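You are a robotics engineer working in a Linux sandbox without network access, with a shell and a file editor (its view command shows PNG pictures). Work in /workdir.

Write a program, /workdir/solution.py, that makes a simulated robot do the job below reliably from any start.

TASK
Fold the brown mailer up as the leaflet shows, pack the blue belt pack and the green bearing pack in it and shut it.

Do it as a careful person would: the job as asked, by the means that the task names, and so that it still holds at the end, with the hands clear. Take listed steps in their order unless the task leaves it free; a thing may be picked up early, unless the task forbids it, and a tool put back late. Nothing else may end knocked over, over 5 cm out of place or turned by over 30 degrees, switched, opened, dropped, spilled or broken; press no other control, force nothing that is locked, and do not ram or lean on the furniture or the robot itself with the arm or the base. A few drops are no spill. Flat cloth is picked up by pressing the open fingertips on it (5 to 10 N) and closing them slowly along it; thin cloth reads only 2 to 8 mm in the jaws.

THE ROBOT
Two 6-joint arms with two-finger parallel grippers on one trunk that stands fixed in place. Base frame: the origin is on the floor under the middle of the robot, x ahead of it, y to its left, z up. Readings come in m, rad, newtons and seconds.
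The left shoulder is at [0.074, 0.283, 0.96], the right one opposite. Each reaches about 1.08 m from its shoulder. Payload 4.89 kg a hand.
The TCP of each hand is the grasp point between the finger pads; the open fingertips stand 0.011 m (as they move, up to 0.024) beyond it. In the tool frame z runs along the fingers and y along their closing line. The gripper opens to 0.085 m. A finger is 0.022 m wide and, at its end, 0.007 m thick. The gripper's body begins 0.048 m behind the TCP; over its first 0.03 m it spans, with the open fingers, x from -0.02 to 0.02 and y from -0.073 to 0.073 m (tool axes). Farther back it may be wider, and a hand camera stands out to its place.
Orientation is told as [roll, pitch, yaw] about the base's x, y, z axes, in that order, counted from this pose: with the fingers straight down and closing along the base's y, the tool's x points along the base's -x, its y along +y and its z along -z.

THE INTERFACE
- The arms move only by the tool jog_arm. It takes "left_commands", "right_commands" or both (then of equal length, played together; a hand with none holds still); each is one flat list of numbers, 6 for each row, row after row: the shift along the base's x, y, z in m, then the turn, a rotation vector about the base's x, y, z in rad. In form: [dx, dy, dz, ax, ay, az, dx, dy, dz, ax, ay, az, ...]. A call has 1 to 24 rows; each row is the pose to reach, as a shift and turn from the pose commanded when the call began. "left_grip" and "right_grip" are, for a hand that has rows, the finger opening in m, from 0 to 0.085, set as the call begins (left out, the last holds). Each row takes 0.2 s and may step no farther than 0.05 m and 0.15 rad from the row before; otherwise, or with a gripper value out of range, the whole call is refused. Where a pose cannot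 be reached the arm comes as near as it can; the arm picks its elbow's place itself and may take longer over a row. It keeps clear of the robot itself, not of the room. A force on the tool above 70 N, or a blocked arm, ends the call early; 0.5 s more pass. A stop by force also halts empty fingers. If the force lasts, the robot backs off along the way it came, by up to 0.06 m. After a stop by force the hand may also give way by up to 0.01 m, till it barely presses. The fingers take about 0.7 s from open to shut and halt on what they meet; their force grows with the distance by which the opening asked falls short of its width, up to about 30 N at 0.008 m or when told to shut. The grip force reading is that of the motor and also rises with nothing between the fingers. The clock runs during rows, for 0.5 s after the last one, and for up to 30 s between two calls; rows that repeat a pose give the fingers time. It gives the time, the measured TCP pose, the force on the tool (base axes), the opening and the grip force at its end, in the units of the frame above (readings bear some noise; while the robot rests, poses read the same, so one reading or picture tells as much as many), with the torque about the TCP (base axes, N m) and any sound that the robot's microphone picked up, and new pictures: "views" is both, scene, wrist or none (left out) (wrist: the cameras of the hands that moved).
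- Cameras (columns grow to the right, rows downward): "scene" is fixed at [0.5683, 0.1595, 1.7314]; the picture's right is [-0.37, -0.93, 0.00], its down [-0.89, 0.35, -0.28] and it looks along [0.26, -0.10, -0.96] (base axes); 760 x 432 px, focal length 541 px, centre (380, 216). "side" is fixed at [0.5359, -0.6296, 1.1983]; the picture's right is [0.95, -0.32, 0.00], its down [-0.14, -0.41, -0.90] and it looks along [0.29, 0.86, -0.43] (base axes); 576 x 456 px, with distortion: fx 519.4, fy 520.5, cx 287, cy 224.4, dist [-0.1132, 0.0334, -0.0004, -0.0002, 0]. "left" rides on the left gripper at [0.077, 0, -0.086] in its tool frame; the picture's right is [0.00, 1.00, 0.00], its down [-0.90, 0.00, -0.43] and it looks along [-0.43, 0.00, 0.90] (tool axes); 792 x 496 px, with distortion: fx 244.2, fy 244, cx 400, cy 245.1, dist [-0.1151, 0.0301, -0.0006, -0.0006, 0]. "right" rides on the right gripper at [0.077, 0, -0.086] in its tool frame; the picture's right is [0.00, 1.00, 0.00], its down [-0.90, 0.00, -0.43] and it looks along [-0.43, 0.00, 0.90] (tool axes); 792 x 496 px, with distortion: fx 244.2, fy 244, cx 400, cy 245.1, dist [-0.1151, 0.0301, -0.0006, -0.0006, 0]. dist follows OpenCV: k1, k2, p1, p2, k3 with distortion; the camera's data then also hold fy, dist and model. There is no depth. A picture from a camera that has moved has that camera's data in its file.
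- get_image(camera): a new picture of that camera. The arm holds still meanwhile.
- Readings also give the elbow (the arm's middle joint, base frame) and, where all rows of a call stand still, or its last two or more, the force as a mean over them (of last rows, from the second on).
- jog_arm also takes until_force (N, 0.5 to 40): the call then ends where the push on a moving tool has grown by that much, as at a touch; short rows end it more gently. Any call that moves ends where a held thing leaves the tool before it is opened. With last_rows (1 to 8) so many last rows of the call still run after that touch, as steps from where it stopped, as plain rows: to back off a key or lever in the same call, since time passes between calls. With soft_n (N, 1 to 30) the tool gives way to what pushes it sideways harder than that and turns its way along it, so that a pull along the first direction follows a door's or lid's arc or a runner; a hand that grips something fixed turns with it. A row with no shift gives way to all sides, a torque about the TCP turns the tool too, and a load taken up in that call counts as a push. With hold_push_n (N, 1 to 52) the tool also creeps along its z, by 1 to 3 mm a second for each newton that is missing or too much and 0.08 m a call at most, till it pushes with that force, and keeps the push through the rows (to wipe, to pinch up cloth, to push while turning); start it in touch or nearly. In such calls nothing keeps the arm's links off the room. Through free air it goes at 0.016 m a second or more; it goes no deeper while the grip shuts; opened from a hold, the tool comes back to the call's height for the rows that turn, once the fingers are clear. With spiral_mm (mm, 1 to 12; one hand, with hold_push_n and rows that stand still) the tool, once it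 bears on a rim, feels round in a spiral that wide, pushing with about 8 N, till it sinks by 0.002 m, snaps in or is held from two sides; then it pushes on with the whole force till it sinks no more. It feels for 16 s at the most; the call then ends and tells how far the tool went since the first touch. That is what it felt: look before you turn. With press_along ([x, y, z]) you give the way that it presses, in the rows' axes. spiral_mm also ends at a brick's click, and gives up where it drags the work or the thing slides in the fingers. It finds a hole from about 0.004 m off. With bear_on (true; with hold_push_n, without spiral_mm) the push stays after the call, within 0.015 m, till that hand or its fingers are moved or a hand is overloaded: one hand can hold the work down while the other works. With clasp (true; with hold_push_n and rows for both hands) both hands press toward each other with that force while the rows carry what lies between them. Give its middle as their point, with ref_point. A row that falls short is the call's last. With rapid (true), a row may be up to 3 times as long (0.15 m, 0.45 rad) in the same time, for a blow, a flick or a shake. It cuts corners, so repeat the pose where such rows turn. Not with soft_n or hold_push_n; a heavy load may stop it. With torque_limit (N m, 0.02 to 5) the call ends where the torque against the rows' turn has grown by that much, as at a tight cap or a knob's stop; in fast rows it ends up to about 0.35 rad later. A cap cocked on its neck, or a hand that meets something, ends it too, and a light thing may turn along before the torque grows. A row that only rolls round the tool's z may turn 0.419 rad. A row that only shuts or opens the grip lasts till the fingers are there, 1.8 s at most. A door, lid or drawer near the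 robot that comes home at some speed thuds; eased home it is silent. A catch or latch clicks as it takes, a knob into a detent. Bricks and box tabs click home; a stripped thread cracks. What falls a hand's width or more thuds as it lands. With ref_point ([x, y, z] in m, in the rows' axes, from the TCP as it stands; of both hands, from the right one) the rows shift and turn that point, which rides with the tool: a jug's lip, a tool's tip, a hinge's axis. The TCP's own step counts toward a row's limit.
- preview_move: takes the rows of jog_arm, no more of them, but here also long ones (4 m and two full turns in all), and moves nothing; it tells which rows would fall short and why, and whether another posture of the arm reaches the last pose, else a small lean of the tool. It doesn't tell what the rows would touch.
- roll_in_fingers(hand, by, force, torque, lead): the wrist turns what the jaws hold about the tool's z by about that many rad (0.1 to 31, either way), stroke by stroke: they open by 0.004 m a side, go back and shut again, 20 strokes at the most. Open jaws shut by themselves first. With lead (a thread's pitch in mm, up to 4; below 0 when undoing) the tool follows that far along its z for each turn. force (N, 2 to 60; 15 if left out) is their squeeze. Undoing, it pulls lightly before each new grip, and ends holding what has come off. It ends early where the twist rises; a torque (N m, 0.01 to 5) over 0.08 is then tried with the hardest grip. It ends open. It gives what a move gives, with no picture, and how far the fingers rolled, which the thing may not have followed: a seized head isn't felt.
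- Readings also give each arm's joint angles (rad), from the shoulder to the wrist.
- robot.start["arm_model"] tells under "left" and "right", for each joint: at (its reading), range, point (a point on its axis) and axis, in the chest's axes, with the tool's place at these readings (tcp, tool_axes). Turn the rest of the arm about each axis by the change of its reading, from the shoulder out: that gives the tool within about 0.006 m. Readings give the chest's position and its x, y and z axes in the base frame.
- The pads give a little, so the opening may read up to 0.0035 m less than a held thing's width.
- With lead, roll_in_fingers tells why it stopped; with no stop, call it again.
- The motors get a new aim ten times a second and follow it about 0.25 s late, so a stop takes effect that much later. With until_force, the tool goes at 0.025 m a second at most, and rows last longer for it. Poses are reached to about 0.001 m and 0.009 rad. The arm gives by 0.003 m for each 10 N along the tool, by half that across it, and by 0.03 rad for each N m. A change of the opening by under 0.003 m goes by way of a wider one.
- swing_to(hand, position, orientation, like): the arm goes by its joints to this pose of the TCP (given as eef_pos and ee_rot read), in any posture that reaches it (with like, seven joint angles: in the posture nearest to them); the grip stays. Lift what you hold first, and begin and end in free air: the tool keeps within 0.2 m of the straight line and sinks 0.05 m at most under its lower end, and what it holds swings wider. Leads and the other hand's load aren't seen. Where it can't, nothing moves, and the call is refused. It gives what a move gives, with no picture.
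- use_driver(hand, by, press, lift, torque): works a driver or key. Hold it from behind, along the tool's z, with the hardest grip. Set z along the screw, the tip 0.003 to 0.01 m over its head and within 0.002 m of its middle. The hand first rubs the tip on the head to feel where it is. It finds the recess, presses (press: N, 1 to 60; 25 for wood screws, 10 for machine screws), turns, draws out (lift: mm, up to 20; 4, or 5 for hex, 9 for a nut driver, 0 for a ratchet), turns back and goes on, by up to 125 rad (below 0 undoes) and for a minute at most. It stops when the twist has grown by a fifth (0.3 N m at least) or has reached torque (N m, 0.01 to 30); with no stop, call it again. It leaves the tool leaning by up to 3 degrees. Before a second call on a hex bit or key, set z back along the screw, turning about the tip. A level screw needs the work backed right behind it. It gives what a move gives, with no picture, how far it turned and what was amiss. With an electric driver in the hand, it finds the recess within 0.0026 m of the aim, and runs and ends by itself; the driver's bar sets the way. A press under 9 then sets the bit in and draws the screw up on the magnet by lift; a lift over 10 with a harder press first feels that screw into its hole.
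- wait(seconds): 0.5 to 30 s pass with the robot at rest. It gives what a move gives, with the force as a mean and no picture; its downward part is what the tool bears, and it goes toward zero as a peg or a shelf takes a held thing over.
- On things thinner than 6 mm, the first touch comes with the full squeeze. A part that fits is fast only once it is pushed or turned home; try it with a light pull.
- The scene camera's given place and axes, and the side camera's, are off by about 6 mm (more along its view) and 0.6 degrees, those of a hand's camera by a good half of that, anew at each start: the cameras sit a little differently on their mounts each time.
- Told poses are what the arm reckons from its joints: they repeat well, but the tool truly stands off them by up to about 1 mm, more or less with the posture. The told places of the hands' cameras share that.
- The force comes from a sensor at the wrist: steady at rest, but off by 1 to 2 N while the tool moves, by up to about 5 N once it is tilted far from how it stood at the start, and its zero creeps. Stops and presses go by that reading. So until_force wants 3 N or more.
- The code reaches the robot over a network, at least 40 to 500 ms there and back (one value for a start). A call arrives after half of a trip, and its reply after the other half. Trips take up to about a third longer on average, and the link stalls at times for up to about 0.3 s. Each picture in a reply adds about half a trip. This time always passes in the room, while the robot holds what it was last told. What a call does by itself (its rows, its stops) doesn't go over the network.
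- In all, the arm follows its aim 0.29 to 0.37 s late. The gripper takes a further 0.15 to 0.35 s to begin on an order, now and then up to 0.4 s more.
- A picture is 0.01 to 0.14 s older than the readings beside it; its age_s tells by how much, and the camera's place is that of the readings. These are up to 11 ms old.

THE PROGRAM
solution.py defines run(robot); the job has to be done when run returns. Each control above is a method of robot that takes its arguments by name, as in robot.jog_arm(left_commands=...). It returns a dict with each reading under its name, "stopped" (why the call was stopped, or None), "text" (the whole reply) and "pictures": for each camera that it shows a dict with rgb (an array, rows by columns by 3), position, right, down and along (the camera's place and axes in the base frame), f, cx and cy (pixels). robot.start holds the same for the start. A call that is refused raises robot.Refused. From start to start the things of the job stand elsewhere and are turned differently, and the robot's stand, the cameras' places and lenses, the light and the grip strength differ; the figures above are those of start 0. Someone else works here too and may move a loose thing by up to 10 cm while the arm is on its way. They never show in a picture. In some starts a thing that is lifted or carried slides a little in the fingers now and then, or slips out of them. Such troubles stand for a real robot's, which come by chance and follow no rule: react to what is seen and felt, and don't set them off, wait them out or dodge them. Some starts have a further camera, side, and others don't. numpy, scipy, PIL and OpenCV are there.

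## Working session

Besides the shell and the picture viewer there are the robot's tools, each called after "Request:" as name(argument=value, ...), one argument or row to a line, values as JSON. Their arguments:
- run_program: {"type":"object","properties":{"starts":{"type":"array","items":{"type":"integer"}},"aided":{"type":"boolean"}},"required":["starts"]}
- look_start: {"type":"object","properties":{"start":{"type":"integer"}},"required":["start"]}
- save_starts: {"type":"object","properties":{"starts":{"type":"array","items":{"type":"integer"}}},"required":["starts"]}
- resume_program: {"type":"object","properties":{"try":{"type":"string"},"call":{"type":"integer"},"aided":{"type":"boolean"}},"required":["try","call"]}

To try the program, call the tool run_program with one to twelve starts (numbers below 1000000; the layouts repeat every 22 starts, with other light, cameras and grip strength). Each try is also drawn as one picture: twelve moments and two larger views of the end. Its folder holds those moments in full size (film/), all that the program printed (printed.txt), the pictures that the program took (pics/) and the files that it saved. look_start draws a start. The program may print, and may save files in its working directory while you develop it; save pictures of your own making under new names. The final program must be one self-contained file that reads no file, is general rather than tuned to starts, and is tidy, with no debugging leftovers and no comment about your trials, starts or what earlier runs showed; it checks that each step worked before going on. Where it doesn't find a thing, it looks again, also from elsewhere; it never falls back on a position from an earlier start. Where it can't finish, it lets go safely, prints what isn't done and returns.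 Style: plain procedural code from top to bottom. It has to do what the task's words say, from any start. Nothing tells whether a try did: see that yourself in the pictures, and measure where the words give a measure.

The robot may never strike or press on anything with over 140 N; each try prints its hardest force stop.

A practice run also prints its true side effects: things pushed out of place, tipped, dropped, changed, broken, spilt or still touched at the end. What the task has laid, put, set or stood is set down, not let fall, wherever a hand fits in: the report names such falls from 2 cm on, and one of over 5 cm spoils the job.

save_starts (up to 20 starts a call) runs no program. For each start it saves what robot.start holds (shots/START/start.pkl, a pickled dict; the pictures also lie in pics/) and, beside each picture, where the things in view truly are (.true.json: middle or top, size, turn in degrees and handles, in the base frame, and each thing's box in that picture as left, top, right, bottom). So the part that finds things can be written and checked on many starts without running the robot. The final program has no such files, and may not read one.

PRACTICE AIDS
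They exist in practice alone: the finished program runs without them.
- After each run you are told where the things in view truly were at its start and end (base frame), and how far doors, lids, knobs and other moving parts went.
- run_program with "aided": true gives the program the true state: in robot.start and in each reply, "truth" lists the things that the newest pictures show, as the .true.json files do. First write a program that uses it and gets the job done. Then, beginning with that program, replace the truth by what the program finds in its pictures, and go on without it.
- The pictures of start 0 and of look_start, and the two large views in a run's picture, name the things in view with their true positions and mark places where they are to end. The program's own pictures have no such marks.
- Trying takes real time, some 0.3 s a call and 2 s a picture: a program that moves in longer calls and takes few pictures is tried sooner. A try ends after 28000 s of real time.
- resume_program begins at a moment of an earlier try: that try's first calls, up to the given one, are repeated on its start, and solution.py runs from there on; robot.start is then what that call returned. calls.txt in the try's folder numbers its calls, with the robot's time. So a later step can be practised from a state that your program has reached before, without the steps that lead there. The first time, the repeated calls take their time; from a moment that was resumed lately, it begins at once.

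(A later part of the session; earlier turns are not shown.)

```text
truly, at the end (base frame, m): brown mailer middle [0.675, 0.16, 0.741], turned -91.0 degrees; blue belt pack middle [0.703, 0.161, 0.751], turned -91.0 degrees; brown mailer inside top [0.679, 0.16, 0.743], turned -91.0 degrees; green bearing pack middle [0.655, 0.162, 0.751], turned -90.0 degrees; brown mailer right wall top middle [0.675, 0.07, 0.799], turned to 92.3 degrees (shut 90.0, open 0.0); brown mailer left wall top middle [0.676, 0.25, 0.799], turned to 91.1 degrees (shut 90.0, open 0.0); brown mailer right outer wall middle [0.675, 0.066, 0.771], turned to 89.5 degrees (shut 90.0, open 0.0); brown mailer left outer wall middle [0.676, 0.253, 0.771], turned to 89.5 degrees (shut 90.0, open 0.0); brown mailer right lid wing middle [0.675, 0.078, 0.776], turned to 91.2 degrees (shut 90.0, open 0.0); brown mailer right inner wall middle [0.675, 0.074, 0.771], turned to 86.9 degrees (shut 90.0, open 0.0); brown mailer right front ear middle [0.641, 0.07, 0.771], turned to 89.5 degrees (shut 90.0, open 0.0); brown mailer left lid wing middle [0.676, 0.242, 0.776], turned to 88.9 degrees (shut 90.0, open 0.0); brown mailer left inner wall middle [0.676, 0.246, 0.771], turned to 88.2 degrees (shut 90.0, open 0.0); brown mailer right back ear middle [0.706, 0.07, 0.769], turned to 89.5 degrees (shut 90.0, open 0.0); brown mailer left front ear middle [0.642, 0.25, 0.771], turned to 89.5 degrees (shut 90.0, open 0.0); brown mailer left back ear middle [0.707, 0.25, 0.769], turned to 89.5 degrees (shut 90.0, open 0.0)
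truly, parts that move: brown mailer left front ear turns from 90 (shut) to 0 (open) degrees: -0 at the start, -14.9 to 160 on the way, 89.5 at the end; brown mailer right inner wall turns from 90 (shut) to 0 (open) degrees: 0 at the start, 0 to 109.9 on the way, 86.9 at the end; brown mailer right front ear turns from 90 (shut) to 0 (open) degrees: -0 at the start, -14.9 to 158.5 on the way, 89.5 at the end; brown mailer right wall top turns from 90 (shut) to 0 (open) degrees: 0 at the start, 0 to 96.7 on the way, 92.3 at the end; brown mailer left inner wall turns from 90 (shut) to 0 (open) degrees: 0 at the start, 0 to 110.5 on the way, 88.2 at the end; brown mailer left wall top turns from 90 (shut) to 0 (open) degrees: 0 at the start, 0 to 93.4 on the way, 91.1 at the end; brown mailer right outer wall turns from 90 (shut) to 0 (open) degrees: -0 at the start, -0.2 to 90.4 on the way, 89.5 at the end; brown mailer front wall turns from 90 (shut) to 0 (open) degrees: 0 at the start, -0.8 to 140.7 on the way, 85.3 at the end
The mailer is folded, packed and shut.

start 166: the program ran to its end; ended at 573 s after 259 calls; force stops 0; side effects: none; picture: runs/065_start166/film.png
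truly, at the start (base frame, m): brown mailer middle [0.603, 0.123, 0.741], turned -2.0 degrees; blue belt pack middle [0.333, 0.224, 0.748], turned 170.0 degrees; brown mailer inside top [0.603, 0.127, 0.743], turned -2.0 degrees; green bearing pack middle [0.798, 0.315, 0.748], turned -20.0 degrees; brown mailer front wall middle [0.6, 0.038, 0.741], turned to 0.0 degrees (shut 90.0, open 0.0); brown mailer left front ear middle [0.485, 0.044, 0.741], turned to -0.0 degrees (shut 90.0, open 0.0); mailer leaflet middle [0.58, 0.52, 0.883], turned 0.0 degrees; brown mailer right front ear middle [0.715, 0.035, 0.741], turned to -0.0 degrees (shut 90.0, open 0.0); brown mailer left outer wall middle [0.481, 0.128, 0.741], turned to -0.0 degrees (shut 90.0, open 0.0); brown mailer left wall top middle [0.448, 0.129, 0.741], turned to 0.0 degrees (shut 90.0, open 0.0); brown mailer left lid wing middle [0.506, 0.298, 0.741], turned to 0.0 degrees (shut 90.0, open 0.0); brown mailer left inner wall middle [0.417, 0.13, 0.741], turned to 0.0 degrees (shut 90.0, open 0.0); brown mailer right outer wall middle [0.725, 0.119, 0.741], turned to -0.0 degrees (shut 90.0, open 0.0); brown mailer left back ear middle [0.491, 0.212, 0.741], turned to 0.0 degrees (shut 90.0, open 0.0); brown mailer right wall top middle [0.758, 0.118, 0.741], turned to 0.0 degrees (shut 90.0, open 0.0); brown mailer tuck flap middle [0.612, 0.373, 0.741], turned to -0.0 degrees (shut 90.0, open 0.0)
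truly, at the end (base frame, m): brown mailer middle [0.616, 0.112, 0.741], turned -90.0 degrees; blue belt pack middle [0.644, 0.113, 0.751], turned 90.0 degrees; brown mailer inside top [0.62, 0.112, 0.743], turned -90.0 degrees; green bearing pack middle [0.597, 0.113, 0.751], turned 90.0 degrees; brown mailer right wall top middle [0.616, 0.022, 0.799], turned to 92.6 degrees (shut 90.0, open 0.0); brown mailer left wall top middle [0.616, 0.202, 0.799], turned to 92.1 degrees (shut 90.0, open 0.0); brown mailer right outer wall middle [0.616, 0.019, 0.771], turned to 89.5 degrees (shut 90.0, open 0.0); brown mailer left outer wall middle [0.616, 0.206, 0.771], turned to 89.5 degrees (shut 90.0, open 0.0); brown mailer right lid wing middle [0.616, 0.03, 0.776], turned to 89.7 degrees (shut 90.0, open 0.0); brown mailer left lid wing middle [0.616, 0.194, 0.776], turned to 89.8 degrees (shut 90.0, open 0.0); brown mailer right inner wall middle [0.616, 0.026, 0.771], turned to 86.6 degrees (shut 90.0, open 0.0); brown mailer right front ear middle [0.582, 0.022, 0.771], turned to 89.5 degrees (shut 90.0, open 0.0); brown mailer left inner wall middle [0.616, 0.199, 0.771], turned to 87.2 degrees (shut 90.0, open 0.0); brown mailer left front ear middle [0.582, 0.202, 0.771], turned to 89.5 degrees (shut 90.0, open 0.0); brown mailer left back ear middle [0.647, 0.202, 0.769], turned to 89.5 degrees (shut 90.0, open 0.0); brown mailer right back ear middle [0.647, 0.022, 0.769], turned to 89.5 degrees (shut 90.0, open 0.0)
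truly, parts that move: brown mailer front wall turns from 90 (shut) to 0 (open) degrees: 0 at the start, -1.2 to 142.8 on the way, 85 at the end; brown mailer left front ear turns from 90 (shut) to 0 (open) degrees: -0 at the start, -21.3 to 153.2 on the way, 89.5 at the end; brown mailer right front ear turns from 90 (shut) to 0 (open) degrees: -0 at the start, -21.3 to 164.3 on the way, 89.5 at the end; brown mailer left outer wall turns from 90 (shut) to 0 (open) degrees: -0 at the start, -0 to 90.4 on the way, 89.5 at the end; brown mailer left wall top turns from 90 (shut) to 0 (open) degrees: 0 at the start, 0 to 94.1 on the way, 92.1 at the end; brown mailer left lid wing turns from 90 (shut) to 0 (open) degrees: 0 at the start, 0 to 172 on the way, 89.8 at the end; brown mailer left inner wall turns from 90 (shut) to 0 (open) degrees: 0 at the start, 0 to 110.4 on the way, 87.2 at the end; brown mailer right outer wall turns from 90 (shut) to 0 (open) degrees: -0 at the start, -0.1 to 90.4 on the way, 89.5 at the end
The mailer is folded, packed and shut.

start 167: the program ran to its end; ended at 508 s after 249 calls; force stops 0; side effects: none; picture: runs/065_start167/film.png
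truly, at the start (base frame, m): brown mailer middle [0.749, 0.162, 0.741], turned -101.0 degrees; blue belt pack middle [0.938, 0.381, 0.748], turned 65.0 degrees; brown mailer inside top [0.753, 0.162, 0.743], turned -101.0 degrees; green bearing pack middle [0.956, -0.12, 0.748], turned -61.0 degrees; green cloth middle [0.738, -0.349, 0.755], its own corners [[0.784, -0.305, 0.741], [0.672, -0.336, 0.741], [0.655, -0.407, 0.741], [0.863, -0.376, 0.741]], 30% lying open; purple dusting nozzle middle [0.902, -0.255, 0.779], turned -90.0 degrees; white narrow nozzle middle [0.902, -0.345, 0.782], turned -90.0 degrees; brown mailer right inner wall middle [0.712, -0.021, 0.741], turned to 0.0 degrees (shut 90.0, open 0.0); brown mailer right wall top middle [0.719, 0.01, 0.741], turned to 0.0 degrees (shut 90.0, open 0.0); black slim nozzle middle [0.997, -0.255, 0.815], turned -90.0 degrees; brown mailer left front ear middle [0.689, 0.291, 0.741], turned to -0.0 degrees (shut 90.0, open 0.0); blue upholstery nozzle middle [0.997, -0.345, 0.786], turned -90.0 degrees; brown mailer right outer wall middle [0.725, 0.042, 0.741], turned to -0.0 degrees (shut 90.0, open 0.0); brown mailer front wall middle [0.666, 0.179, 0.741], turned to 0.0 degrees (shut 90.0, open 0.0); brown mailer right back ear middle [0.809, 0.033, 0.741], turned to 0.0 degrees (shut 90.0, open 0.0); brown mailer right front ear middle [0.644, 0.066, 0.741], turned to -0.0 degrees (shut 90.0, open 0.0)
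truly, at the end (base frame, m): brown mailer middle [0.677, 0.132, 0.741], turned -88.0 degrees; blue belt pack middle [0.705, 0.132, 0.751], turned 91.0 degrees; brown mailer inside top [0.681, 0.132, 0.743], turned -88.0 degrees; green bearing pack middle [0.659, 0.132, 0.751], turned -90.0 degrees; brown mailer left wall top middle [0.674, 0.222, 0.799], turned to 91.3 degrees (shut 90.0, open 0.0); brown mailer right wall top middle [0.679, 0.041, 0.799], turned to 92.9 degrees (shut 90.0, open 0.0); brown mailer left outer wall middle [0.674, 0.225, 0.771], turned to 89.5 degrees (shut 90.0, open 0.0); brown mailer right outer wall middle [0.679, 0.038, 0.771], turned to 89.5 degrees (shut 90.0, open 0.0); brown mailer left lid wing middle [0.675, 0.214, 0.776], turned to 89.3 degrees (shut 90.0, open 0.0); brown mailer right lid wing middle [0.679, 0.049, 0.776], turned to 89.3 degrees (shut 90.0, open 0.0); brown mailer right front ear middle [0.645, 0.041, 0.771], turned to 89.5 degrees (shut 90.0, open 0.0); brown mailer left inner wall middle [0.674, 0.218, 0.771], turned to 88.0 degrees (shut 90.0, open 0.0); brown mailer right inner wall middle [0.679, 0.045, 0.771], turned to 86.4 degrees (shut 90.0, open 0.0); brown mailer left back ear middle [0.705, 0.223, 0.769], turned to 89.5 degrees (shut 90.0, open 0.0); brown mailer left front ear middle [0.64, 0.221, 0.771], turned to 89.5 degrees (shut 90.0, open 0.0); brown mailer right back ear middle [0.71, 0.042, 0.769], turned to 89.5 degrees (shut 90.0, open 0.0)
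truly, parts that move: brown mailer right inner wall turns from 90 (shut) to 0 (open) degrees: 0 at the start, 0 to 110 on the way, 86.4 at the end; brown mailer right wall top turns from 90 (shut) to 0 (open) degrees: 0 at the start, 0 to 97.9 on the way, 92.9 at the end; brown mailer left front ear turns from 90 (shut) to 0 (open) degrees: -0 at the start, -16.7 to 160.8 on the way, 89.5 at the end; brown mailer right outer wall turns from 90 (shut) to 0 (open) degrees: -0 at the start, -0.3 to 90.4 on the way, 89.5 at the end; brown mailer front wall turns from 90 (shut) to 0 (open) degrees: 0 at the start, -0.7 to 141.1 on the way, 85.5 at the end; brown mailer right back ear turns from 90 (shut) to 0 (open) degrees: 0 at the start, -4.4 to 158.8 on the way, 89.5 at the end; brown mailer right front ear turns from 90 (shut) to 0 (open) degrees: -0 at the start, -16.7 to 159 on the way, 89.5 at the end; brown mailer left outer wall turns from 90 (shut) to 0 (open) degrees: -0 at the start, -0 to 90.4 on the way, 89.5 at the end
The mailer is folded, packed and shut.

start 168: the program ran to its end; ended at 512 s after 233 calls; force stops 0; side effects: none; picture: runs/065_start168/film.png
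truly, at the start (base frame, m): brown mailer middle [0.762, 0.108, 0.741], turned -111.0 degrees; blue belt pack middle [0.878, 0.441, 0.748], turned 160.0 degrees; brown mailer inside top [0.766, 0.106, 0.743], turned -111.0 degrees; green bearing pack middle [0.803, -0.124, 0.748], turned 101.0 degrees; brown mailer left front ear middle [0.725, 0.245, 0.741], turned to -0.0 degrees (shut 90.0, open 0.0); brown mailer left inner wall middle [0.829, 0.282, 0.741], turned to 0.0 degrees (shut 90.0, open 0.0); brown mailer left wall top middle [0.818, 0.252, 0.741], turned to 0.0 degrees (shut 90.0, open 0.0); brown mailer left outer wall middle [0.806, 0.222, 0.741], turned to -0.0 degrees (shut 90.0, open 0.0); brown mailer front wall middle [0.682, 0.139, 0.741], turned to 0.0 degrees (shut 90.0, open 0.0); brown mailer left back ear middle [0.882, 0.185, 0.741], turned to 0.0 degrees (shut 90.0, open 0.0); brown mailer right inner wall middle [0.694, -0.066, 0.741], turned to 0.0 degrees (shut 90.0, open 0.0); brown mailer right front ear middle [0.642, 0.031, 0.741], turned to -0.0 degrees (shut 90.0, open 0.0); brown mailer right wall top middle [0.706, -0.036, 0.741], turned to 0.0 degrees (shut 90.0, open 0.0); brown mailer back wall middle [0.842, 0.077, 0.741], turned to -0.0 degrees (shut 90.0, open 0.0); brown mailer right outer wall middle [0.718, -0.006, 0.741], turned to -0.0 degrees (shut 90.0, open 0.0); green cloth middle [0.738, -0.349, 0.755], its own corners [[0.784, -0.305, 0.741], [0.672, -0.336, 0.741], [0.655, -0.407, 0.741], [0.863, -0.376, 0.741]], 30% lying open
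truly, at the end (base frame, m): brown mailer middle [0.677, 0.16, 0.741], turned -89.0 degrees; blue belt pack middle [0.705, 0.159, 0.751], turned 91.0 degrees; brown mailer inside top [0.681, 0.16, 0.743], turned -89.0 degrees; green bearing pack middle [0.653, 0.158, 0.751], turned 91.0 degrees; brown mailer left wall top middle [0.676, 0.25, 0.799], turned to 91.9 degrees (shut 90.0, open 0.0); brown mailer right wall top middle [0.679, 0.069, 0.799], turned to 92.8 degrees (shut 90.0, open 0.0); brown mailer left outer wall middle [0.676, 0.253, 0.771], turned to 89.5 degrees (shut 90.0, open 0.0); brown mailer right outer wall middle [0.679, 0.066, 0.771], turned to 89.5 degrees (shut 90.0, open 0.0); brown mailer left lid wing middle [0.676, 0.241, 0.776], turned to 91.3 degrees (shut 90.0, open 0.0); brown mailer left inner wall middle [0.676, 0.246, 0.771], turned to 87.4 degrees (shut 90.0, open 0.0); brown mailer left back ear middle [0.707, 0.25, 0.769], turned to 89.5 degrees (shut 90.0, open 0.0); brown mailer left front ear middle [0.642, 0.249, 0.771], turned to 89.5 degrees (shut 90.0, open 0.0); brown mailer right lid wing middle [0.679, 0.078, 0.776], turned to 90.4 degrees (shut 90.0, open 0.0); brown mailer right inner wall middle [0.679, 0.073, 0.771], turned to 86.5 degrees (shut 90.0, open 0.0); brown mailer right front ear middle [0.645, 0.069, 0.771], turned to 89.5 degrees (shut 90.0, open 0.0); brown mailer right back ear middle [0.71, 0.07, 0.769], turned to 89.5 degrees (shut 90.0, open 0.0)
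truly, parts that move: brown mailer left front ear turns from 90 (shut) to 0 (open) degrees: -0 at the start, -21.2 to 161.4 on the way, 89.5 at the end; brown mailer left inner wall turns from 90 (shut) to 0 (open) degrees: 0 at the start, 0 to 108.6 on the way, 87.4 at the end; brown mailer left wall top turns from 90 (shut) to 0 (open) degrees: 0 at the start, 0 to 94.1 on the way, 91.9 at the end; brown mailer left outer wall turns from 90 (shut) to 0 (open) degrees: -0 at the start, -0 to 90.3 on the way, 89.5 at the end; brown mailer front wall turns from 90 (shut) to 0 (open) degrees: 0 at the start, -0.8 to 142.8 on the way, 85.4 at the end; brown mailer left back ear turns from 90 (shut) to 0 (open) degrees: 0 at the start, -16.3 to 159 on the way, 89.5 at the end; brown mailer right inner wall turns from 90 (shut) to 0 (open) degrees: 0 at the start, 0 to 109.7 on the way, 86.5 at the end; brown mailer right front ear turns from 90 (shut) to 0 (open) degrees: -0 at the start, -21.2 to 155.6 on the way, 89.5 at the end
The mailer is folded, packed and shut.

start 169: the program ran to its end; ended at 506 s after 249 calls; force stops 0; side effects: none; picture: runs/065_start169/film.png
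truly, at the start (base frame, m): brown mailer middle [0.736, 0.165, 0.741], turned -76.0 degrees; blue belt pack middle [0.887, 0.394, 0.748], turned 29.0 degrees; brown mailer inside top [0.74, 0.165, 0.743], turned -76.0 degrees; green bearing pack middle [0.974, -0.035, 0.748], turned 62.0 degrees; brown mailer left inner wall middle [0.691, 0.346, 0.741], turned to 0.0 degrees (shut 90.0, open 0.0); brown mailer left wall top middle [0.699, 0.315, 0.741], turned to 0.0 degrees (shut 90.0, open 0.0); brown mailer left front ear middle [0.627, 0.256, 0.741], turned to -0.0 degrees (shut 90.0, open 0.0); brown mailer left outer wall middle [0.707, 0.283, 0.741], turned to -0.0 degrees (shut 90.0, open 0.0); brown mailer left back ear middle [0.79, 0.296, 0.741], turned to 0.0 degrees (shut 90.0, open 0.0); brown mailer front wall middle [0.654, 0.144, 0.741], turned to 0.0 degrees (shut 90.0, open 0.0); brown mailer left lid wing middle [0.877, 0.306, 0.741], turned to 0.0 degrees (shut 90.0, open 0.0); brown mailer back wall middle [0.819, 0.185, 0.741], turned to -0.0 degrees (shut 90.0, open 0.0)
truly, at the end (base frame, m): brown mailer middle [0.679, 0.163, 0.741], turned -89.0 degrees; blue belt pack middle [0.708, 0.163, 0.751], turned 91.0 degrees; brown mailer inside top [0.683, 0.163, 0.743], turned -89.0 degrees; green bearing pack middle [0.656, 0.163, 0.751], turned 90.0 degrees; brown mailer left wall top middle [0.678, 0.253, 0.799], turned to 91.3 degrees (shut 90.0, open 0.0); brown mailer right wall top middle [0.681, 0.073, 0.799], turned to 93.1 degrees (shut 90.0, open 0.0); brown mailer left outer wall middle [0.678, 0.256, 0.771], turned to 89.5 degrees (shut 90.0, open 0.0); brown mailer right outer wall middle [0.681, 0.069, 0.771], turned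 to 89.5 degrees (shut 90.0, open 0.0); brown mailer left lid wing middle [0.678, 0.245, 0.776], turned to 90.0 degrees (shut 90.0, open 0.0); brown mailer left inner wall middle [0.678, 0.249, 0.771], turned to 88.0 degrees (shut 90.0, open 0.0); brown mailer right lid wing middle [0.681, 0.081, 0.776], turned to 91.1 degrees (shut 90.0, open 0.0); brown mailer right inner wall middle [0.681, 0.077, 0.771], turned to 86.2 degrees (shut 90.0, open 0.0); brown mailer left back ear middle [0.709, 0.253, 0.769], turned to 89.5 degrees (shut 90.0, open 0.0); brown mailer right front ear middle [0.647, 0.072, 0.771], turned to 89.5 degrees (shut 90.0, open 0.0); brown mailer left front ear middle [0.644, 0.252, 0.771], turned to 89.5 degrees (shut 90.0, open 0.0); brown mailer right back ear middle [0.712, 0.073, 0.769], turned to 89.5 degrees (shut 90.0, open 0.0)
truly, parts that move: brown mailer left inner wall turns from 90 (shut) to 0 (open) degrees: 0 at the start, 0 to 109.9 on the way, 88 at the end; brown mailer left wall top turns from 90 (shut) to 0 (open) degrees: 0 at the start, 0 to 93.9 on the way, 91.3 at the end; brown mailer left front ear turns from 90 (shut) to 0 (open) degrees: -0 at the start, -25.8 to 159.6 on the way, 89.5 at the end; brown mailer left outer wall turns from 90 (shut) to 0 (open) degrees: -0 at the start, -0 to 90.4 on the way, 89.5 at the end; brown mailer left back ear turns from 90 (shut) to 0 (open) degrees: 0 at the start, -15.6 to 153.6 on the way, 89.5 at the end; brown mailer front wall turns from 90 (shut) to 0 (open) degrees: 0 at the start, -0.9 to 144.6 on the way, 85.1 at the end; brown mailer left lid wing turns from 90 (shut) to 0 (open) degrees: 0 at the start, 0 to 172 on the way, 90 at the end; brown mailer back wall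 turns from 90 (shut) to 0 (open) degrees: -0 at the start, -0.4 to 142.4 on the way, 91.3 at the end
The mailer is folded, packed and shut.

start 170: the program ran to its end; ended at 216 s after 102 calls; force stops 0; side effects: none; picture: runs/065_start170/film.png
truly, at the start (base frame, m): brown mailer middle [0.778, 0.233, 0.741], turned -67.0 degrees; blue belt pack middle [1.033, 0.486, 0.748], turned -94.0 degrees; brown mailer inside top [0.782, 0.235, 0.743], turned -67.0 degrees; green bearing pack middle [0.973, -0.028, 0.748], turned -58.0 degrees; brown mailer left inner wall middle [0.706, 0.405, 0.741], turned to 0.0 degrees (shut 90.0, open 0.0); brown mailer left wall top middle [0.718, 0.376, 0.741], turned to 0.0 degrees (shut 90.0, open 0.0); brown mailer left front ear middle [0.656, 0.306, 0.741], turned to -0.0 degrees (shut 90.0, open 0.0); brown mailer left outer wall middle [0.731, 0.346, 0.741], turned to -0.0 degrees (shut 90.0, open 0.0); brown mailer left back ear middle [0.811, 0.372, 0.741], turned to 0.0 degrees (shut 90.0, open 0.0); yellow duster middle [0.904, -0.522, 0.757], its own corners [[0.97, -0.575, 0.741], [0.863, -0.579, 0.749], [0.796, -0.57, 0.749], [0.965, -0.373, 0.741]], 38% lying open
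truly, at the end (base frame, m): brown mailer middle [0.777, 0.167, 0.741], turned -143.0 degrees; blue belt pack middle [1.033, 0.486, 0.748], turned -94.0 degrees; brown mailer inside top [0.78, 0.164, 0.743], turned -143.0 degrees; green bearing pack middle [0.973, -0.028, 0.748], turned -58.0 degrees; brown mailer left inner wall middle [0.917, 0.272, 0.788], turned to 1.1 degrees (shut 90.0, open 0.0); brown mailer right lid wing middle [0.753, 0.042, 0.853], turned to 53.9 degrees (shut 90.0, open 0.0); brown mailer right front ear middle [0.668, 0.139, 0.773], turned to 56.0 degrees (shut 90.0, open 0.0); brown mailer right back ear middle [0.725, 0.07, 0.776], turned to 66.2 degrees (shut 90.0, open 0.0); brown mailer right wall top middle [0.654, 0.074, 0.742], turned to 0.0 degrees (shut 90.0, open 0.0); brown mailer right inner wall middle [0.628, 0.055, 0.742], turned to -0.0 degrees (shut 90.0, open 0.0); brown mailer left wall top middle [0.895, 0.255, 0.771], turned to 1.0 degrees (shut 90.0, open 0.0); brown mailer right outer wall middle [0.68, 0.093, 0.742], turned to 0.5 degrees (shut 90.0, open 0.0); brown mailer left front ear middle [0.829, 0.255, 0.774], turned to 80.6 degrees (shut 90.0, open 0.0); brown mailer left outer wall middle [0.872, 0.238, 0.756], turned to 28.9 degrees (shut 90.0, open 0.0); brown mailer left back ear middle [0.879, 0.188, 0.776], turned to 80.2 degrees (shut 90.0, open 0.0); brown mailer left lid wing middle [0.905, 0.156, 0.853], turned to 50.6 degrees (shut 90.0, open 0.0)
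truly, parts that move: brown mailer left inner wall turns from 90 (shut) to 0 (open) degrees: 0 at the start, -0.1 to 4.6 on the way, 1.1 at the end; brown mailer left wall top turns from 90 (shut) to 0 (open) degrees: 0 at the start, 0 to 5.4 on the way, 1 at the end; brown mailer left front ear turns from 90 (shut) to 0 (open) degrees: -0 at the start, -24.9 to 157 on the way, 80.6 at the end; brown mailer left outer wall turns from 90 (shut) to 0 (open) degrees: -0 at the start, -0 to 80.7 on the way, 28.9 at the end; brown mailer left back ear turns from 90 (shut) to 0 (open) degrees: 0 at the start, -16 to 157 on the way, 80.2 at the end; brown mailer right front ear turns from 90 (shut) to 0 (open) degrees: -0 at the start, -24.9 to 142.3 on the way, 56 at the end; brown mailer front wall turns from 90 (shut) to 0 (open) degrees: 0 at the start, -1.1 to 144.3 on the way, 76 at the end; brown mailer right outer wall turns from 90 (shut) to 0 (open) degrees: -0 at the start, -0 to 1.5 on the way, 0.5 at the end
The left hand could not be drawn back.
The mailer is not folded, packed or shut: a pose was out of reach.

start 171: the program ran to its end; ended at 556 s after 264 calls; force stops 0; side effects: belt pack was dropped, not set down; blue belt pack was let fall 6 cm into its place; picture: runs/065_start171/film.png
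truly, at the start (base frame, m): brown mailer middle [0.767, 0.057, 0.741], turned -119.0 degrees; blue belt pack middle [0.936, 0.29, 0.748], turned 0.0 degrees; brown mailer inside top [0.77, 0.055, 0.743], turned -119.0 degrees; green bearing pack middle [0.927, -0.266, 0.748], turned 49.0 degrees; brown mailer right inner wall middle [0.675, -0.106, 0.741], turned to 0.0 degrees (shut 90.0, open 0.0); brown mailer right wall top middle [0.691, -0.078, 0.741], turned to 0.0 degrees (shut 90.0, open 0.0); brown mailer right outer wall middle [0.706, -0.05, 0.741], turned to -0.0 degrees (shut 90.0, open 0.0); brown mailer right front ear middle [0.637, -0.002, 0.741], turned to -0.0 degrees (shut 90.0, open 0.0); brown mailer right back ear middle [0.784, -0.085, 0.741], turned to 0.0 degrees (shut 90.0, open 0.0); brown mailer right lid wing middle [0.864, -0.117, 0.741], turned to 0.0 degrees (shut 90.0, open 0.0); green cloth middle [0.738, -0.449, 0.755], its own corners [[0.784, -0.405, 0.741], [0.672, -0.436, 0.741], [0.655, -0.507, 0.741], [0.863, -0.476, 0.741]], 30% lying open; brown mailer front wall middle [0.692, 0.099, 0.741], turned to 0.0 degrees (shut 90.0, open 0.0); brown mailer left front ear middle [0.749, 0.198, 0.741], turned to -0.0 degrees (shut 90.0, open 0.0); purple dusting nozzle middle [0.902, -0.355, 0.779], turned -90.0 degrees; brown mailer back wall middle [0.841, 0.015, 0.741], turned to -0.0 degrees (shut 90.0, open 0.0); brown mailer lid middle [0.914, -0.026, 0.741], turned to -0.0 degrees (shut 90.0, open 0.0)
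truly, at the end (base frame, m): brown mailer middle [0.681, 0.075, 0.741], turned -88.0 degrees; blue belt pack middle [0.71, 0.076, 0.751], turned -88.0 degrees; brown mailer inside top [0.685, 0.075, 0.743], turned -88.0 degrees; green bearing pack middle [0.658, 0.075, 0.751], turned 92.0 degrees; brown mailer right wall top middle [0.683, -0.015, 0.799], turned to 92.4 degrees (shut 90.0, open 0.0); brown mailer left wall top middle [0.678, 0.165, 0.799], turned to 92.6 degrees (shut 90.0, open 0.0); brown mailer right outer wall middle [0.683, -0.019, 0.771], turned to 89.5 degrees (shut 90.0, open 0.0); brown mailer left outer wall middle [0.678, 0.168, 0.771], turned to 89.5 degrees (shut 90.0, open 0.0); brown mailer right lid wing middle [0.683, -0.007, 0.776], turned to 90.9 degrees (shut 90.0, open 0.0); brown mailer right inner wall middle [0.683, -0.011, 0.771], turned to 86.9 degrees (shut 90.0, open 0.0); brown mailer right front ear middle [0.651, -0.016, 0.77], turned to 89.5 degrees (shut 90.0, open 0.0); brown mailer right back ear middle [0.714, -0.014, 0.769], turned to 89.5 degrees (shut 90.0, open 0.0); brown mailer left lid wing middle [0.679, 0.157, 0.776], turned to 89.6 degrees (shut 90.0, open 0.0); brown mailer left inner wall middle [0.679, 0.161, 0.771], turned to 86.7 degrees (shut 90.0, open 0.0); brown mailer left back ear middle [0.709, 0.166, 0.769], turned to 89.5 degrees (shut 90.0, open 0.0); brown mailer left front ear middle [0.646, 0.164, 0.77], turned to 89.5 degrees (shut 90.0, open 0.0)
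truly, parts that move: brown mailer right inner wall turns from 90 (shut) to 0 (open) degrees: 0 at the start, 0 to 108.4 on the way, 86.9 at the end; brown mailer right wall top turns from 90 (shut) to 0 (open) degrees: 0 at the start, 0 to 99 on the way, 92.4 at the end; brown mailer right outer wall turns from 90 (shut) to 0 (open) degrees: -0 at the start, -0 to 90.4 on the way, 89.5 at the end; brown mailer right front ear turns from 90 (shut) to 0 (open) degrees: -0 at the start, -17.9 to 158.1 on the way, 89.5 at the end; brown mailer right back ear turns from 90 (shut) to 0 (open) degrees: 0 at the start, -18.8 to 161.9 on the way, 89.5 at the end; brown mailer right lid wing turns from 90 (shut) to 0 (open) degrees: 0 at the start, 0 to 171.8 on the way, 90.9 at the end; brown mailer front wall turns from 90 (shut) to 0 (open) degrees: 0 at the start, -0.8 to 141.6 on the way, 89 at the end; brown mailer left front ear turns from 90 (shut) to 0 (open) degrees: -0 at the start, -17.9 to 158.6 on the way, 89.5 at the end
The mailer is folded, packed and shut.
```

View /workdir/runs/065_start170/film.png

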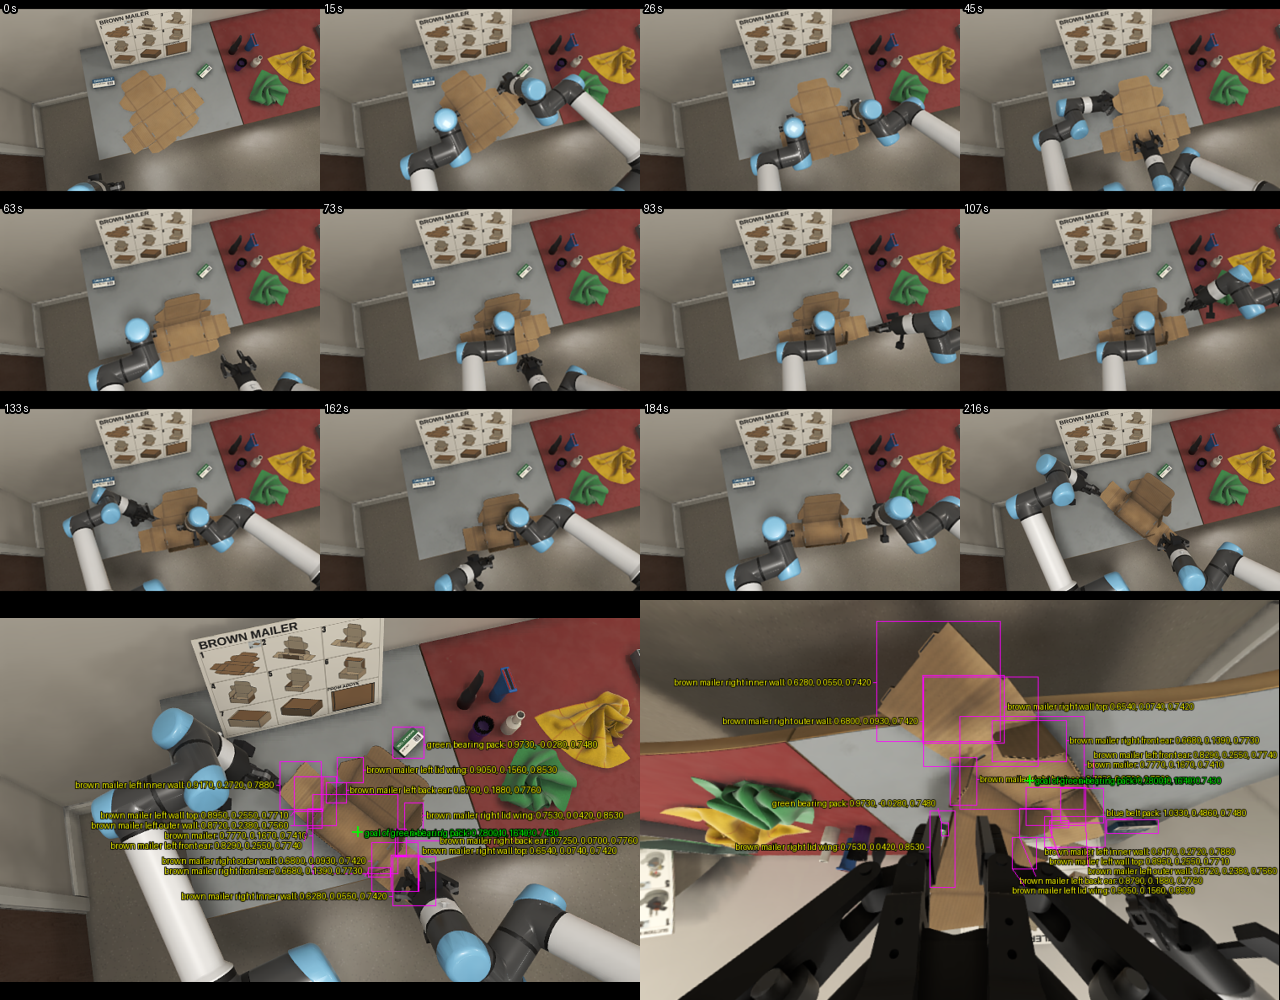

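```bash
cd /workdir; sed -n '/^# -* packing/,/^# -* shutting/p' n/d_steps.py; sed -n '/^def pack_both/,/^def /p' n/d_steps.py; sed -n '/^def fold_ear(/,/^def lift_side/p' n/d_steps.py; sed -n '/^# -* looking/,$p' n/c_move.py
```

```text
# ---------------------------------------------------------------- packing

def seek_pack(name):
    """Where a pack lies now: looked for where it was, then all round, then from elsewhere."""
    views = [(0, 135), (120, 170), (-40, 220)]
    for attempt, (y, z) in enumerate(views):
        if attempt:
            poses = {h: tip((SIDE[h] * 230, y, z), lean(25, -90)) for h in HANDS}
            move({**poses, 'right': tip((0, y - 390, z), lean(camera=0))} if table_beside() else poses)
        shots = take(*HANDS)
        found = S[name] and find_pack(shots, S['mailer'], name, S[name][1], 190)
        found = found or find_pack(shots + take('scene'), S['mailer'], name, by_edge(station()[0], 190), 450)
        if found:
            S[name] = found
            if attempt:
                both(home)
            return
    raise GiveUp(f'the {name} pack was not found')


def pack_place(name):
    """Middle of a pack and the azimuth of its length, in the mailer's frame."""
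    _, place, yaw = S[name]
    return to_mailer(place) * [1, 1, 0], wrap(yaw - S['mailer']['yaw'], 180)


def in_box(name):
    x, y, _ = pack_place(name)[0]
    return abs(x) < 85 and abs(y) < 55


def before_box(name):
    return pack_place(name)[0][1] < -110


def grip_pose(grip, middle, azimuth, height):
    """The hand's pose on a pack that lies so, with the pack's underside at this height."""
    camera = azimuth + grip['camera']
    point = middle + rz(camera) @ vec(grip['shift'], 0, height + grip['low'] + 11 * sin(grip['tilt']))
    return tip(point, lean(grip['tilt'], camera, camera), grip['width'])


def grips_on(name, h, camera, tilt):
    """The ways to use one lean of a hand on a pack, each with its cost.

    A 'stow' grip suits the box, after a 'shift' the pack is gripped anew, and a 'pull' only draws it from behind.
    The blue pack is stowed by its upper half, or the hand's knuckles would wedge between the long walls.
    """
    across = camera % 180 == 0
    depth, width = PACKS[name] if across else PACKS[name][::-1]
    grip = {'hand': h, 'camera': camera, 'tilt': tilt, 'use': 'shift', 'shift': 0, 'low': 3.5, 'width': width,
            'open': min(85, width + (12 if in_box(name) else 22)), 'azimuth': pack_place(name)[1]}
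    apart = min(width - 16, 50)
    grips = [(120 + tilt, {**grip, 'use': 'pull', 'shift': -depth / 2 - 19 - tilt / 4, 'width': apart, 'open': apart})]
    if width < 80 and tilt < 45:
        grips += [(30 + tilt + width / 9, grip)] + [(44 + tilt, {**grip, 'shift': depth / 2 - 14})] * across
    if across == (name == 'blue') and not tilt:
        grips.append((0, {**grip, 'use': 'stow', 'low': 8 if across else 3.5}))
    return grips


def choose_grip(name):
    """The plainest grip on a pack that an arm can reach and that keeps the hand off the mailer."""
    middle, azimuth = pack_place(name)
    choices = []
    for h in ['left'] if table_beside() and not before_box(name) else HANDS:
        detour = 100 * (SIDE[h] * middle[0] < -60 and not before_box(name)) - SIDE[h] * middle[0] / 99
        for camera in range(-270, 91, 90):
            for tilt in (0, 15, 25, 33, 41, 50) if -205 < azimuth + camera < (40 if table_beside() else 25) else ():
                choices += [(cost + detour, grip) for cost, grip in grips_on(name, h, camera, tilt)]
    choices = [grip for _, grip in sorted(choices, key=lambda c: c[0])]
    for margin in (25, 0):
        for grip in choices:
            poses = [over_pack(grip, name, 0)] + ([pulled(grip, name)] if grip['use'] == 'pull' else [])
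            if (all(suits_arm(grip['hand'], pose, margin) for pose in poses)
                    and all(clearance(p, grip['open']) > 3 for p in poses + [over_pack(grip, name, 2 * margin)])):
                return grip
    if in_box(name):
        return choices[0]
    raise GiveUp(f'the {name} pack lies where no hand can take it')


def held_place(name, grip):
    """Like pack_place, but with the azimuth counted from the end that the grip was chosen for."""
    middle, azimuth = pack_place(name)
    return middle, grip['azimuth'] + wrap(azimuth - grip['azimuth'], 180)


def over_pack(grip, name, back):
    p, R = grip_pose(grip, *held_place(name, grip), 3 * in_box(name))
    return p - back * R[:, 2], R


def pulled(grip, name):
    """Where the hand is when it has drawn the pack nearer."""
    way = held_place(name, grip)[1] + grip['camera']
    return shifted(over_pack(grip, name, 0), (85 * cos(way), 85 * sin(way), 0))


def spot_from_above(name, grip, span):
    """Look at a pack from the hand over it. True if it lies about where it was thought to, and within reach."""
    _, place, yaw = S[name]
    S[name] = find_pack(take(grip['hand']), S['mailer'], name, place, span)
    return (S[name] and np.linalg.norm(S[name][1] - place) < 25 and abs(wrap(S[name][2] - yaw, 180)) < 12
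            and reach_to_spare(grip['hand'], over_pack(grip, name, 0)) > 6)


def pick_up(name):
    """Come down on a pack, looking at it on the way, and grip it. Gives the grip, or None for a new try."""
    grip = choose_grip(name)
    h = grip['hand']
    back = next((d for d in (110, 85, 60) if reach_to_spare(h, over_pack(grip, name, d)) > 5), 40)
    hover = over_pack(grip, name, back)
    x, y, _ = to_mailer(hover[0])
    if before_box(name):
        by_way_of = SIDE[h] * 100, -150, 160
    else:
        by_way_of = (-205, min(y, 200), 210) if table_beside() else (SIDE[h] * max(abs(x), 230), min(y, 120), 150)
    way = [] if in_box(name) else [(to_base(by_way_of), hover[1])]
    if table_beside() and h == 'right':
        go('left', shifted(home('left'), (40, 0, 200)))
    go(h, way + [hover], 85)
    if spot_from_above(name, grip, 170):
        go(h, over_pack(grip, name, 32 + 30 * in_box(name)), grip['open'])
        if spot_from_above(name, grip, 130) and go(h, [over_pack(grip, name, d) for d in (20, 0)], until_force=9):
            if grip['use'] == 'pull':
                go(h, pulled(grip, name), step=15)
                go(h, here(h, (0, 0, 45)), pause=0)
                S[name] = find_pack(take(h), S['mailer'], name, S[name][1], 170)
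            else:
                set_grip(h, 0)
                if holding(grip):
                    return grip
        go(h, [here(h), here(h), here(h, (0, 0, 70))], grip['open'], pause=0)
    move({h: way + [home(h)], OTHER[h]: [here(OTHER[h])] * len(way) + [home(OTHER[h])]})
    return None


def holding(grip):
    return -6 < opening_of(grip['hand']) - grip['width'] < 3


def carry(name, grip):
    """Set the pack down in the box or, if the grip does not allow that, beside it for a new grip."""
    h, s, stowing = grip['hand'], SIDE[grip['hand']], grip['use'] == 'stow'
    middle, azimuth = held_place(name, grip)
    camera = azimuth + grip['camera']
    gate = (-20, -190) if before_box(name) else (s * (205 if table_beside() else 225), 25)
    if stowing:
        camera = -90 if name == 'green' else 0 if camera > -90 else -180
    elif table_beside() and middle[1] > 60:
        gate = (-200, 265)
    else:
        camera = np.clip(camera, -130, -50)
    at = lambda x, y, z, a=camera - grip['camera']: grip_pose(grip, vec(x, y, 0), a, z)
    x, y, z = (*gate, -3) if not stowing else (0, -1.5, 4.5) if name == 'blue' else (0, -20, 0)
    if in_box(name):
        path = [at(*middle[:2], 22, azimuth)] + ([] if stowing else [at(0, 0, 75), at(x, y, 75)])
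    elif before_box(name):
        path = [at(*middle[:2], 10, azimuth), at(*gate, 10)]
        if stowing:
            path += [at(x, -150, 10), at(x, -145, 75), at(x, y, 75)]
    else:
        wide = (s * max(s * middle[0], s * gate[0]), min(middle[1], 200))
        if gate[1] > 200:
            wide = (min(middle[0] + 50, gate[0]), gate[1])
        path = [at(*middle[:2], 10, azimuth), at(*wide, 10, azimuth), at(*gate, 10)]
        if stowing:
            path += [at(s * 185, y, 10), at(s * 175, y, 75), at(x, y, 75)]
    if go(h, path + [at(x, y, 22 if stowing else 10)], carrying=True) and holding(grip):
        go(h, at(x, y, z), until_force=4, pause=0, carrying=True)
        if name == 'green' and stowing and tip_of(h)[2] > 16:
            go(h, [at(x, y, 22), at(x, y - 7, 22), at(x, y - 7, z)], until_force=4, pause=0, carrying=True)
    S[name] = (0, to_base((*tip_of(h)[:2], 16)), S['mailer']['yaw'] + camera - grip['camera'])
    go(h, here(h, (0, 0, 0.5)), grip['width'] + (5 if name == 'blue' else 8), pause=3)
    x, y, z = tip_of(h)
    go(h, [here(h, (0, 0, 30)), tip((x, y, max(z + 30, 120)), lean(camera=camera))], pause=0)
    both(home)


def push_blue_back():
    """With two fingers, which also set it straight, push the blue pack back to make room for the green one."""
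    (x, y, _), azimuth = pack_place('blue')
    fingers = lambda y, z: tip((np.clip(x, -20, 20), y, z), lean(), 36)
    start = max(y - 40 - 30 * abs(sin(azimuth)), -41)
    go('left', [fingers(-20, 120), fingers(start, 70), fingers(start, 28)], 36)
    if go('left', fingers(start, 9), until_force=6, pause=0):
        go('left', fingers(-6, 9), step=12)
    go('left', [here('left', (0, -4, 1)), fingers(-16, 110), home('left')])


def lies_right(name):
    (x, y, _), azimuth = pack_place(name)
    length, width = PACKS[name]
    half_x = (length * cos(azimuth) + width * abs(sin(azimuth))) / 2
    half_y = (length * abs(sin(azimuth)) + width * cos(azimuth)) / 2
    return abs(x) + half_x < 78 and (y - half_y > 2 if name == 'blue' else y - half_y > -48 and y + half_y < 12)


def stow(name):
    for _ in range(10):
        if S[name] is None:
            seek_pack(name)
        (x, y, _), azimuth = pack_place(name)
        if in_box(name) and lies_right(name):
            return
        if name == 'blue' and abs(x) < 22 and 25 * abs(sin(azimuth)) - 7 < y < 55 and abs(azimuth) < 25:
            push_blue_back()
        else:
            grip = pick_up(name)
            if grip is None:
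                continue
            carry(name, grip)
        look()
        seek_pack(name)
    raise GiveUp(f'the {name} pack could not be laid in the box')


# ---------------------------------------------------------------- shutting
def pack_both():
    for name in PACKS:
        stow(name)


def crease_lid():
def fold_ear(h, side, wall):
    """Push an ear round its crease until it nearly lies on its wall; it springs back to square."""
    s, end, tilt = SIDE[side], (1 if wall == 'back' else -1), S['mailer'][wall]
    up, inward, out = vec(0, end * cos(tilt), sin(tilt)), vec(0, -end * sin(tilt), cos(tilt)), vec(s, 0, 0)
    crease = vec(s * 90, end * 56.5, 1.5) + 24 * up

    def point(a, gap=10):
        return crease + 36 * (cos(a) * out + sin(a) * inward) + gap * (sin(a) * out - cos(a) * inward)

    def hand(a):
        pitch = np.interp(a, [30, 120], [-end * (95 - tilt), 12 * (end > 0)])
        return rx(pitch) @ lean(np.interp(a, [30, 110], [45, 25]), outward(side))

    behind = point(0, 28)
    go(h, [tip((s * 180, behind[1], 110), hand(0)), tip((s * 175, behind[1], 50), hand(0)), tip(behind, hand(0))], 0)
    go(h, [tip(point(a), hand(a)) for a in np.linspace(0, 160, 12)])
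    away = [tip((s * 150, end * 45, 45), hand(60)), tip((s * 180, end * 45, 110), hand(60))]
    go(h, [tip(point(a), hand(a)) for a in np.linspace(145, 60, 6)] + away)


def bend_wing(h, side):
    """Give a wing of the lid a first bend, so that the hand gets past it to the back ear."""
    finger = lambda x, before: tip(on_panel('lid', (SIDE[side] * x, 180, before)), lean(50, outward(side)))
    go(h, [finger(175, 50), finger(165, -22), finger(113, -22), finger(113, 70), finger(180, 70)], 0, step=30)


def fold_ears(h, side):
    fold(lambda: fold_ear(h, side, 'front'), [h], f'the {side} front ear', **{side + ' front ear': 83})
    if S['mailer'][side + ' wing'] < 12:
        bend_wing(h, side)
    fold(lambda: fold_ear(h, side, 'back'), [h], f'the {side} back ear', **{side + ' back ear': 83, side + ' wing': 47})


def lift_side(h, side):
# ---------------------------------------------------------------- looking

def take(*cameras):
    return [make_shot(c, S['robot'].get_image(camera=c)['pictures'][c]) for c in cameras]


def usual_slack(q):
    slack = {'x': 6, 'y': 6, 'yaw': 3}
    for name in list(PANELS)[1:]:
        slack[name] = 1 if abs(q[name]) < 4 else 2 if name.endswith(('top', 'inner')) else 6
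    return slack


def look(*hands, **expected):
    """Find the mailer again from these hands. True if the folds named have come to the angles expected."""
    shots = S['shots'] = take(*(hands or HANDS))
    before = S['mailer']
    after = {**before, **{name.replace('_', ' '): angle for name, angle in expected.items()}}
    q, agree, _ = fit_mailer(shots, after, usual_slack(after))
    changed = True
    if expected and agree < 0.9:
        old, old_agree, _ = fit_mailer(shots, before, usual_slack(before))
        if old_agree > agree + 0.05 and max(abs(old[k] - after[k]) for k in PANELS) > 20:
            q, agree, changed = old, old_agree, False
    if agree < 0.6:
        q, agree = max([(q, agree), search_around(shots, after)], key=lambda f: f[1])
    if agree < 0.4:
        if hands:
            return look(**expected)
        raise GiveUp('the mailer is not to be seen as it should be')
    S['mailer'] = q
    return changed


def search_around(shots, guess):
    """Fit a mailer that may have been moved by a hand's width."""
    fits = []
    for dx in range(-90, 91, 45):
        for dy in range(-90, 91, 45):
            start = {**guess, 'x': guess['x'] + dx, 'y': guess['y'] + dy}
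            fits.append(fit_mailer(shots, start, {'x': 40, 'y': 40, 'yaw': 15}, (45, 30, 18, 10, 6))[:2])
    q = max(fits, key=lambda f: f[1])[0]
    return fit_mailer(shots, q, usual_slack(q))[:2]


def fold(change, cameras, what, **expected):
    """Make a fold and see that it is there; make it again if it is not."""
    for _ in range(3):
        change()
        if look(*cameras, **expected):
            return
    raise GiveUp(what + ' would not fold')
```

```bash
cd /workdir; ./mk stop=crease_lid
```

```text
UNDEFINED _AID in jog_arm
UNDEFINED _AID in _look
```

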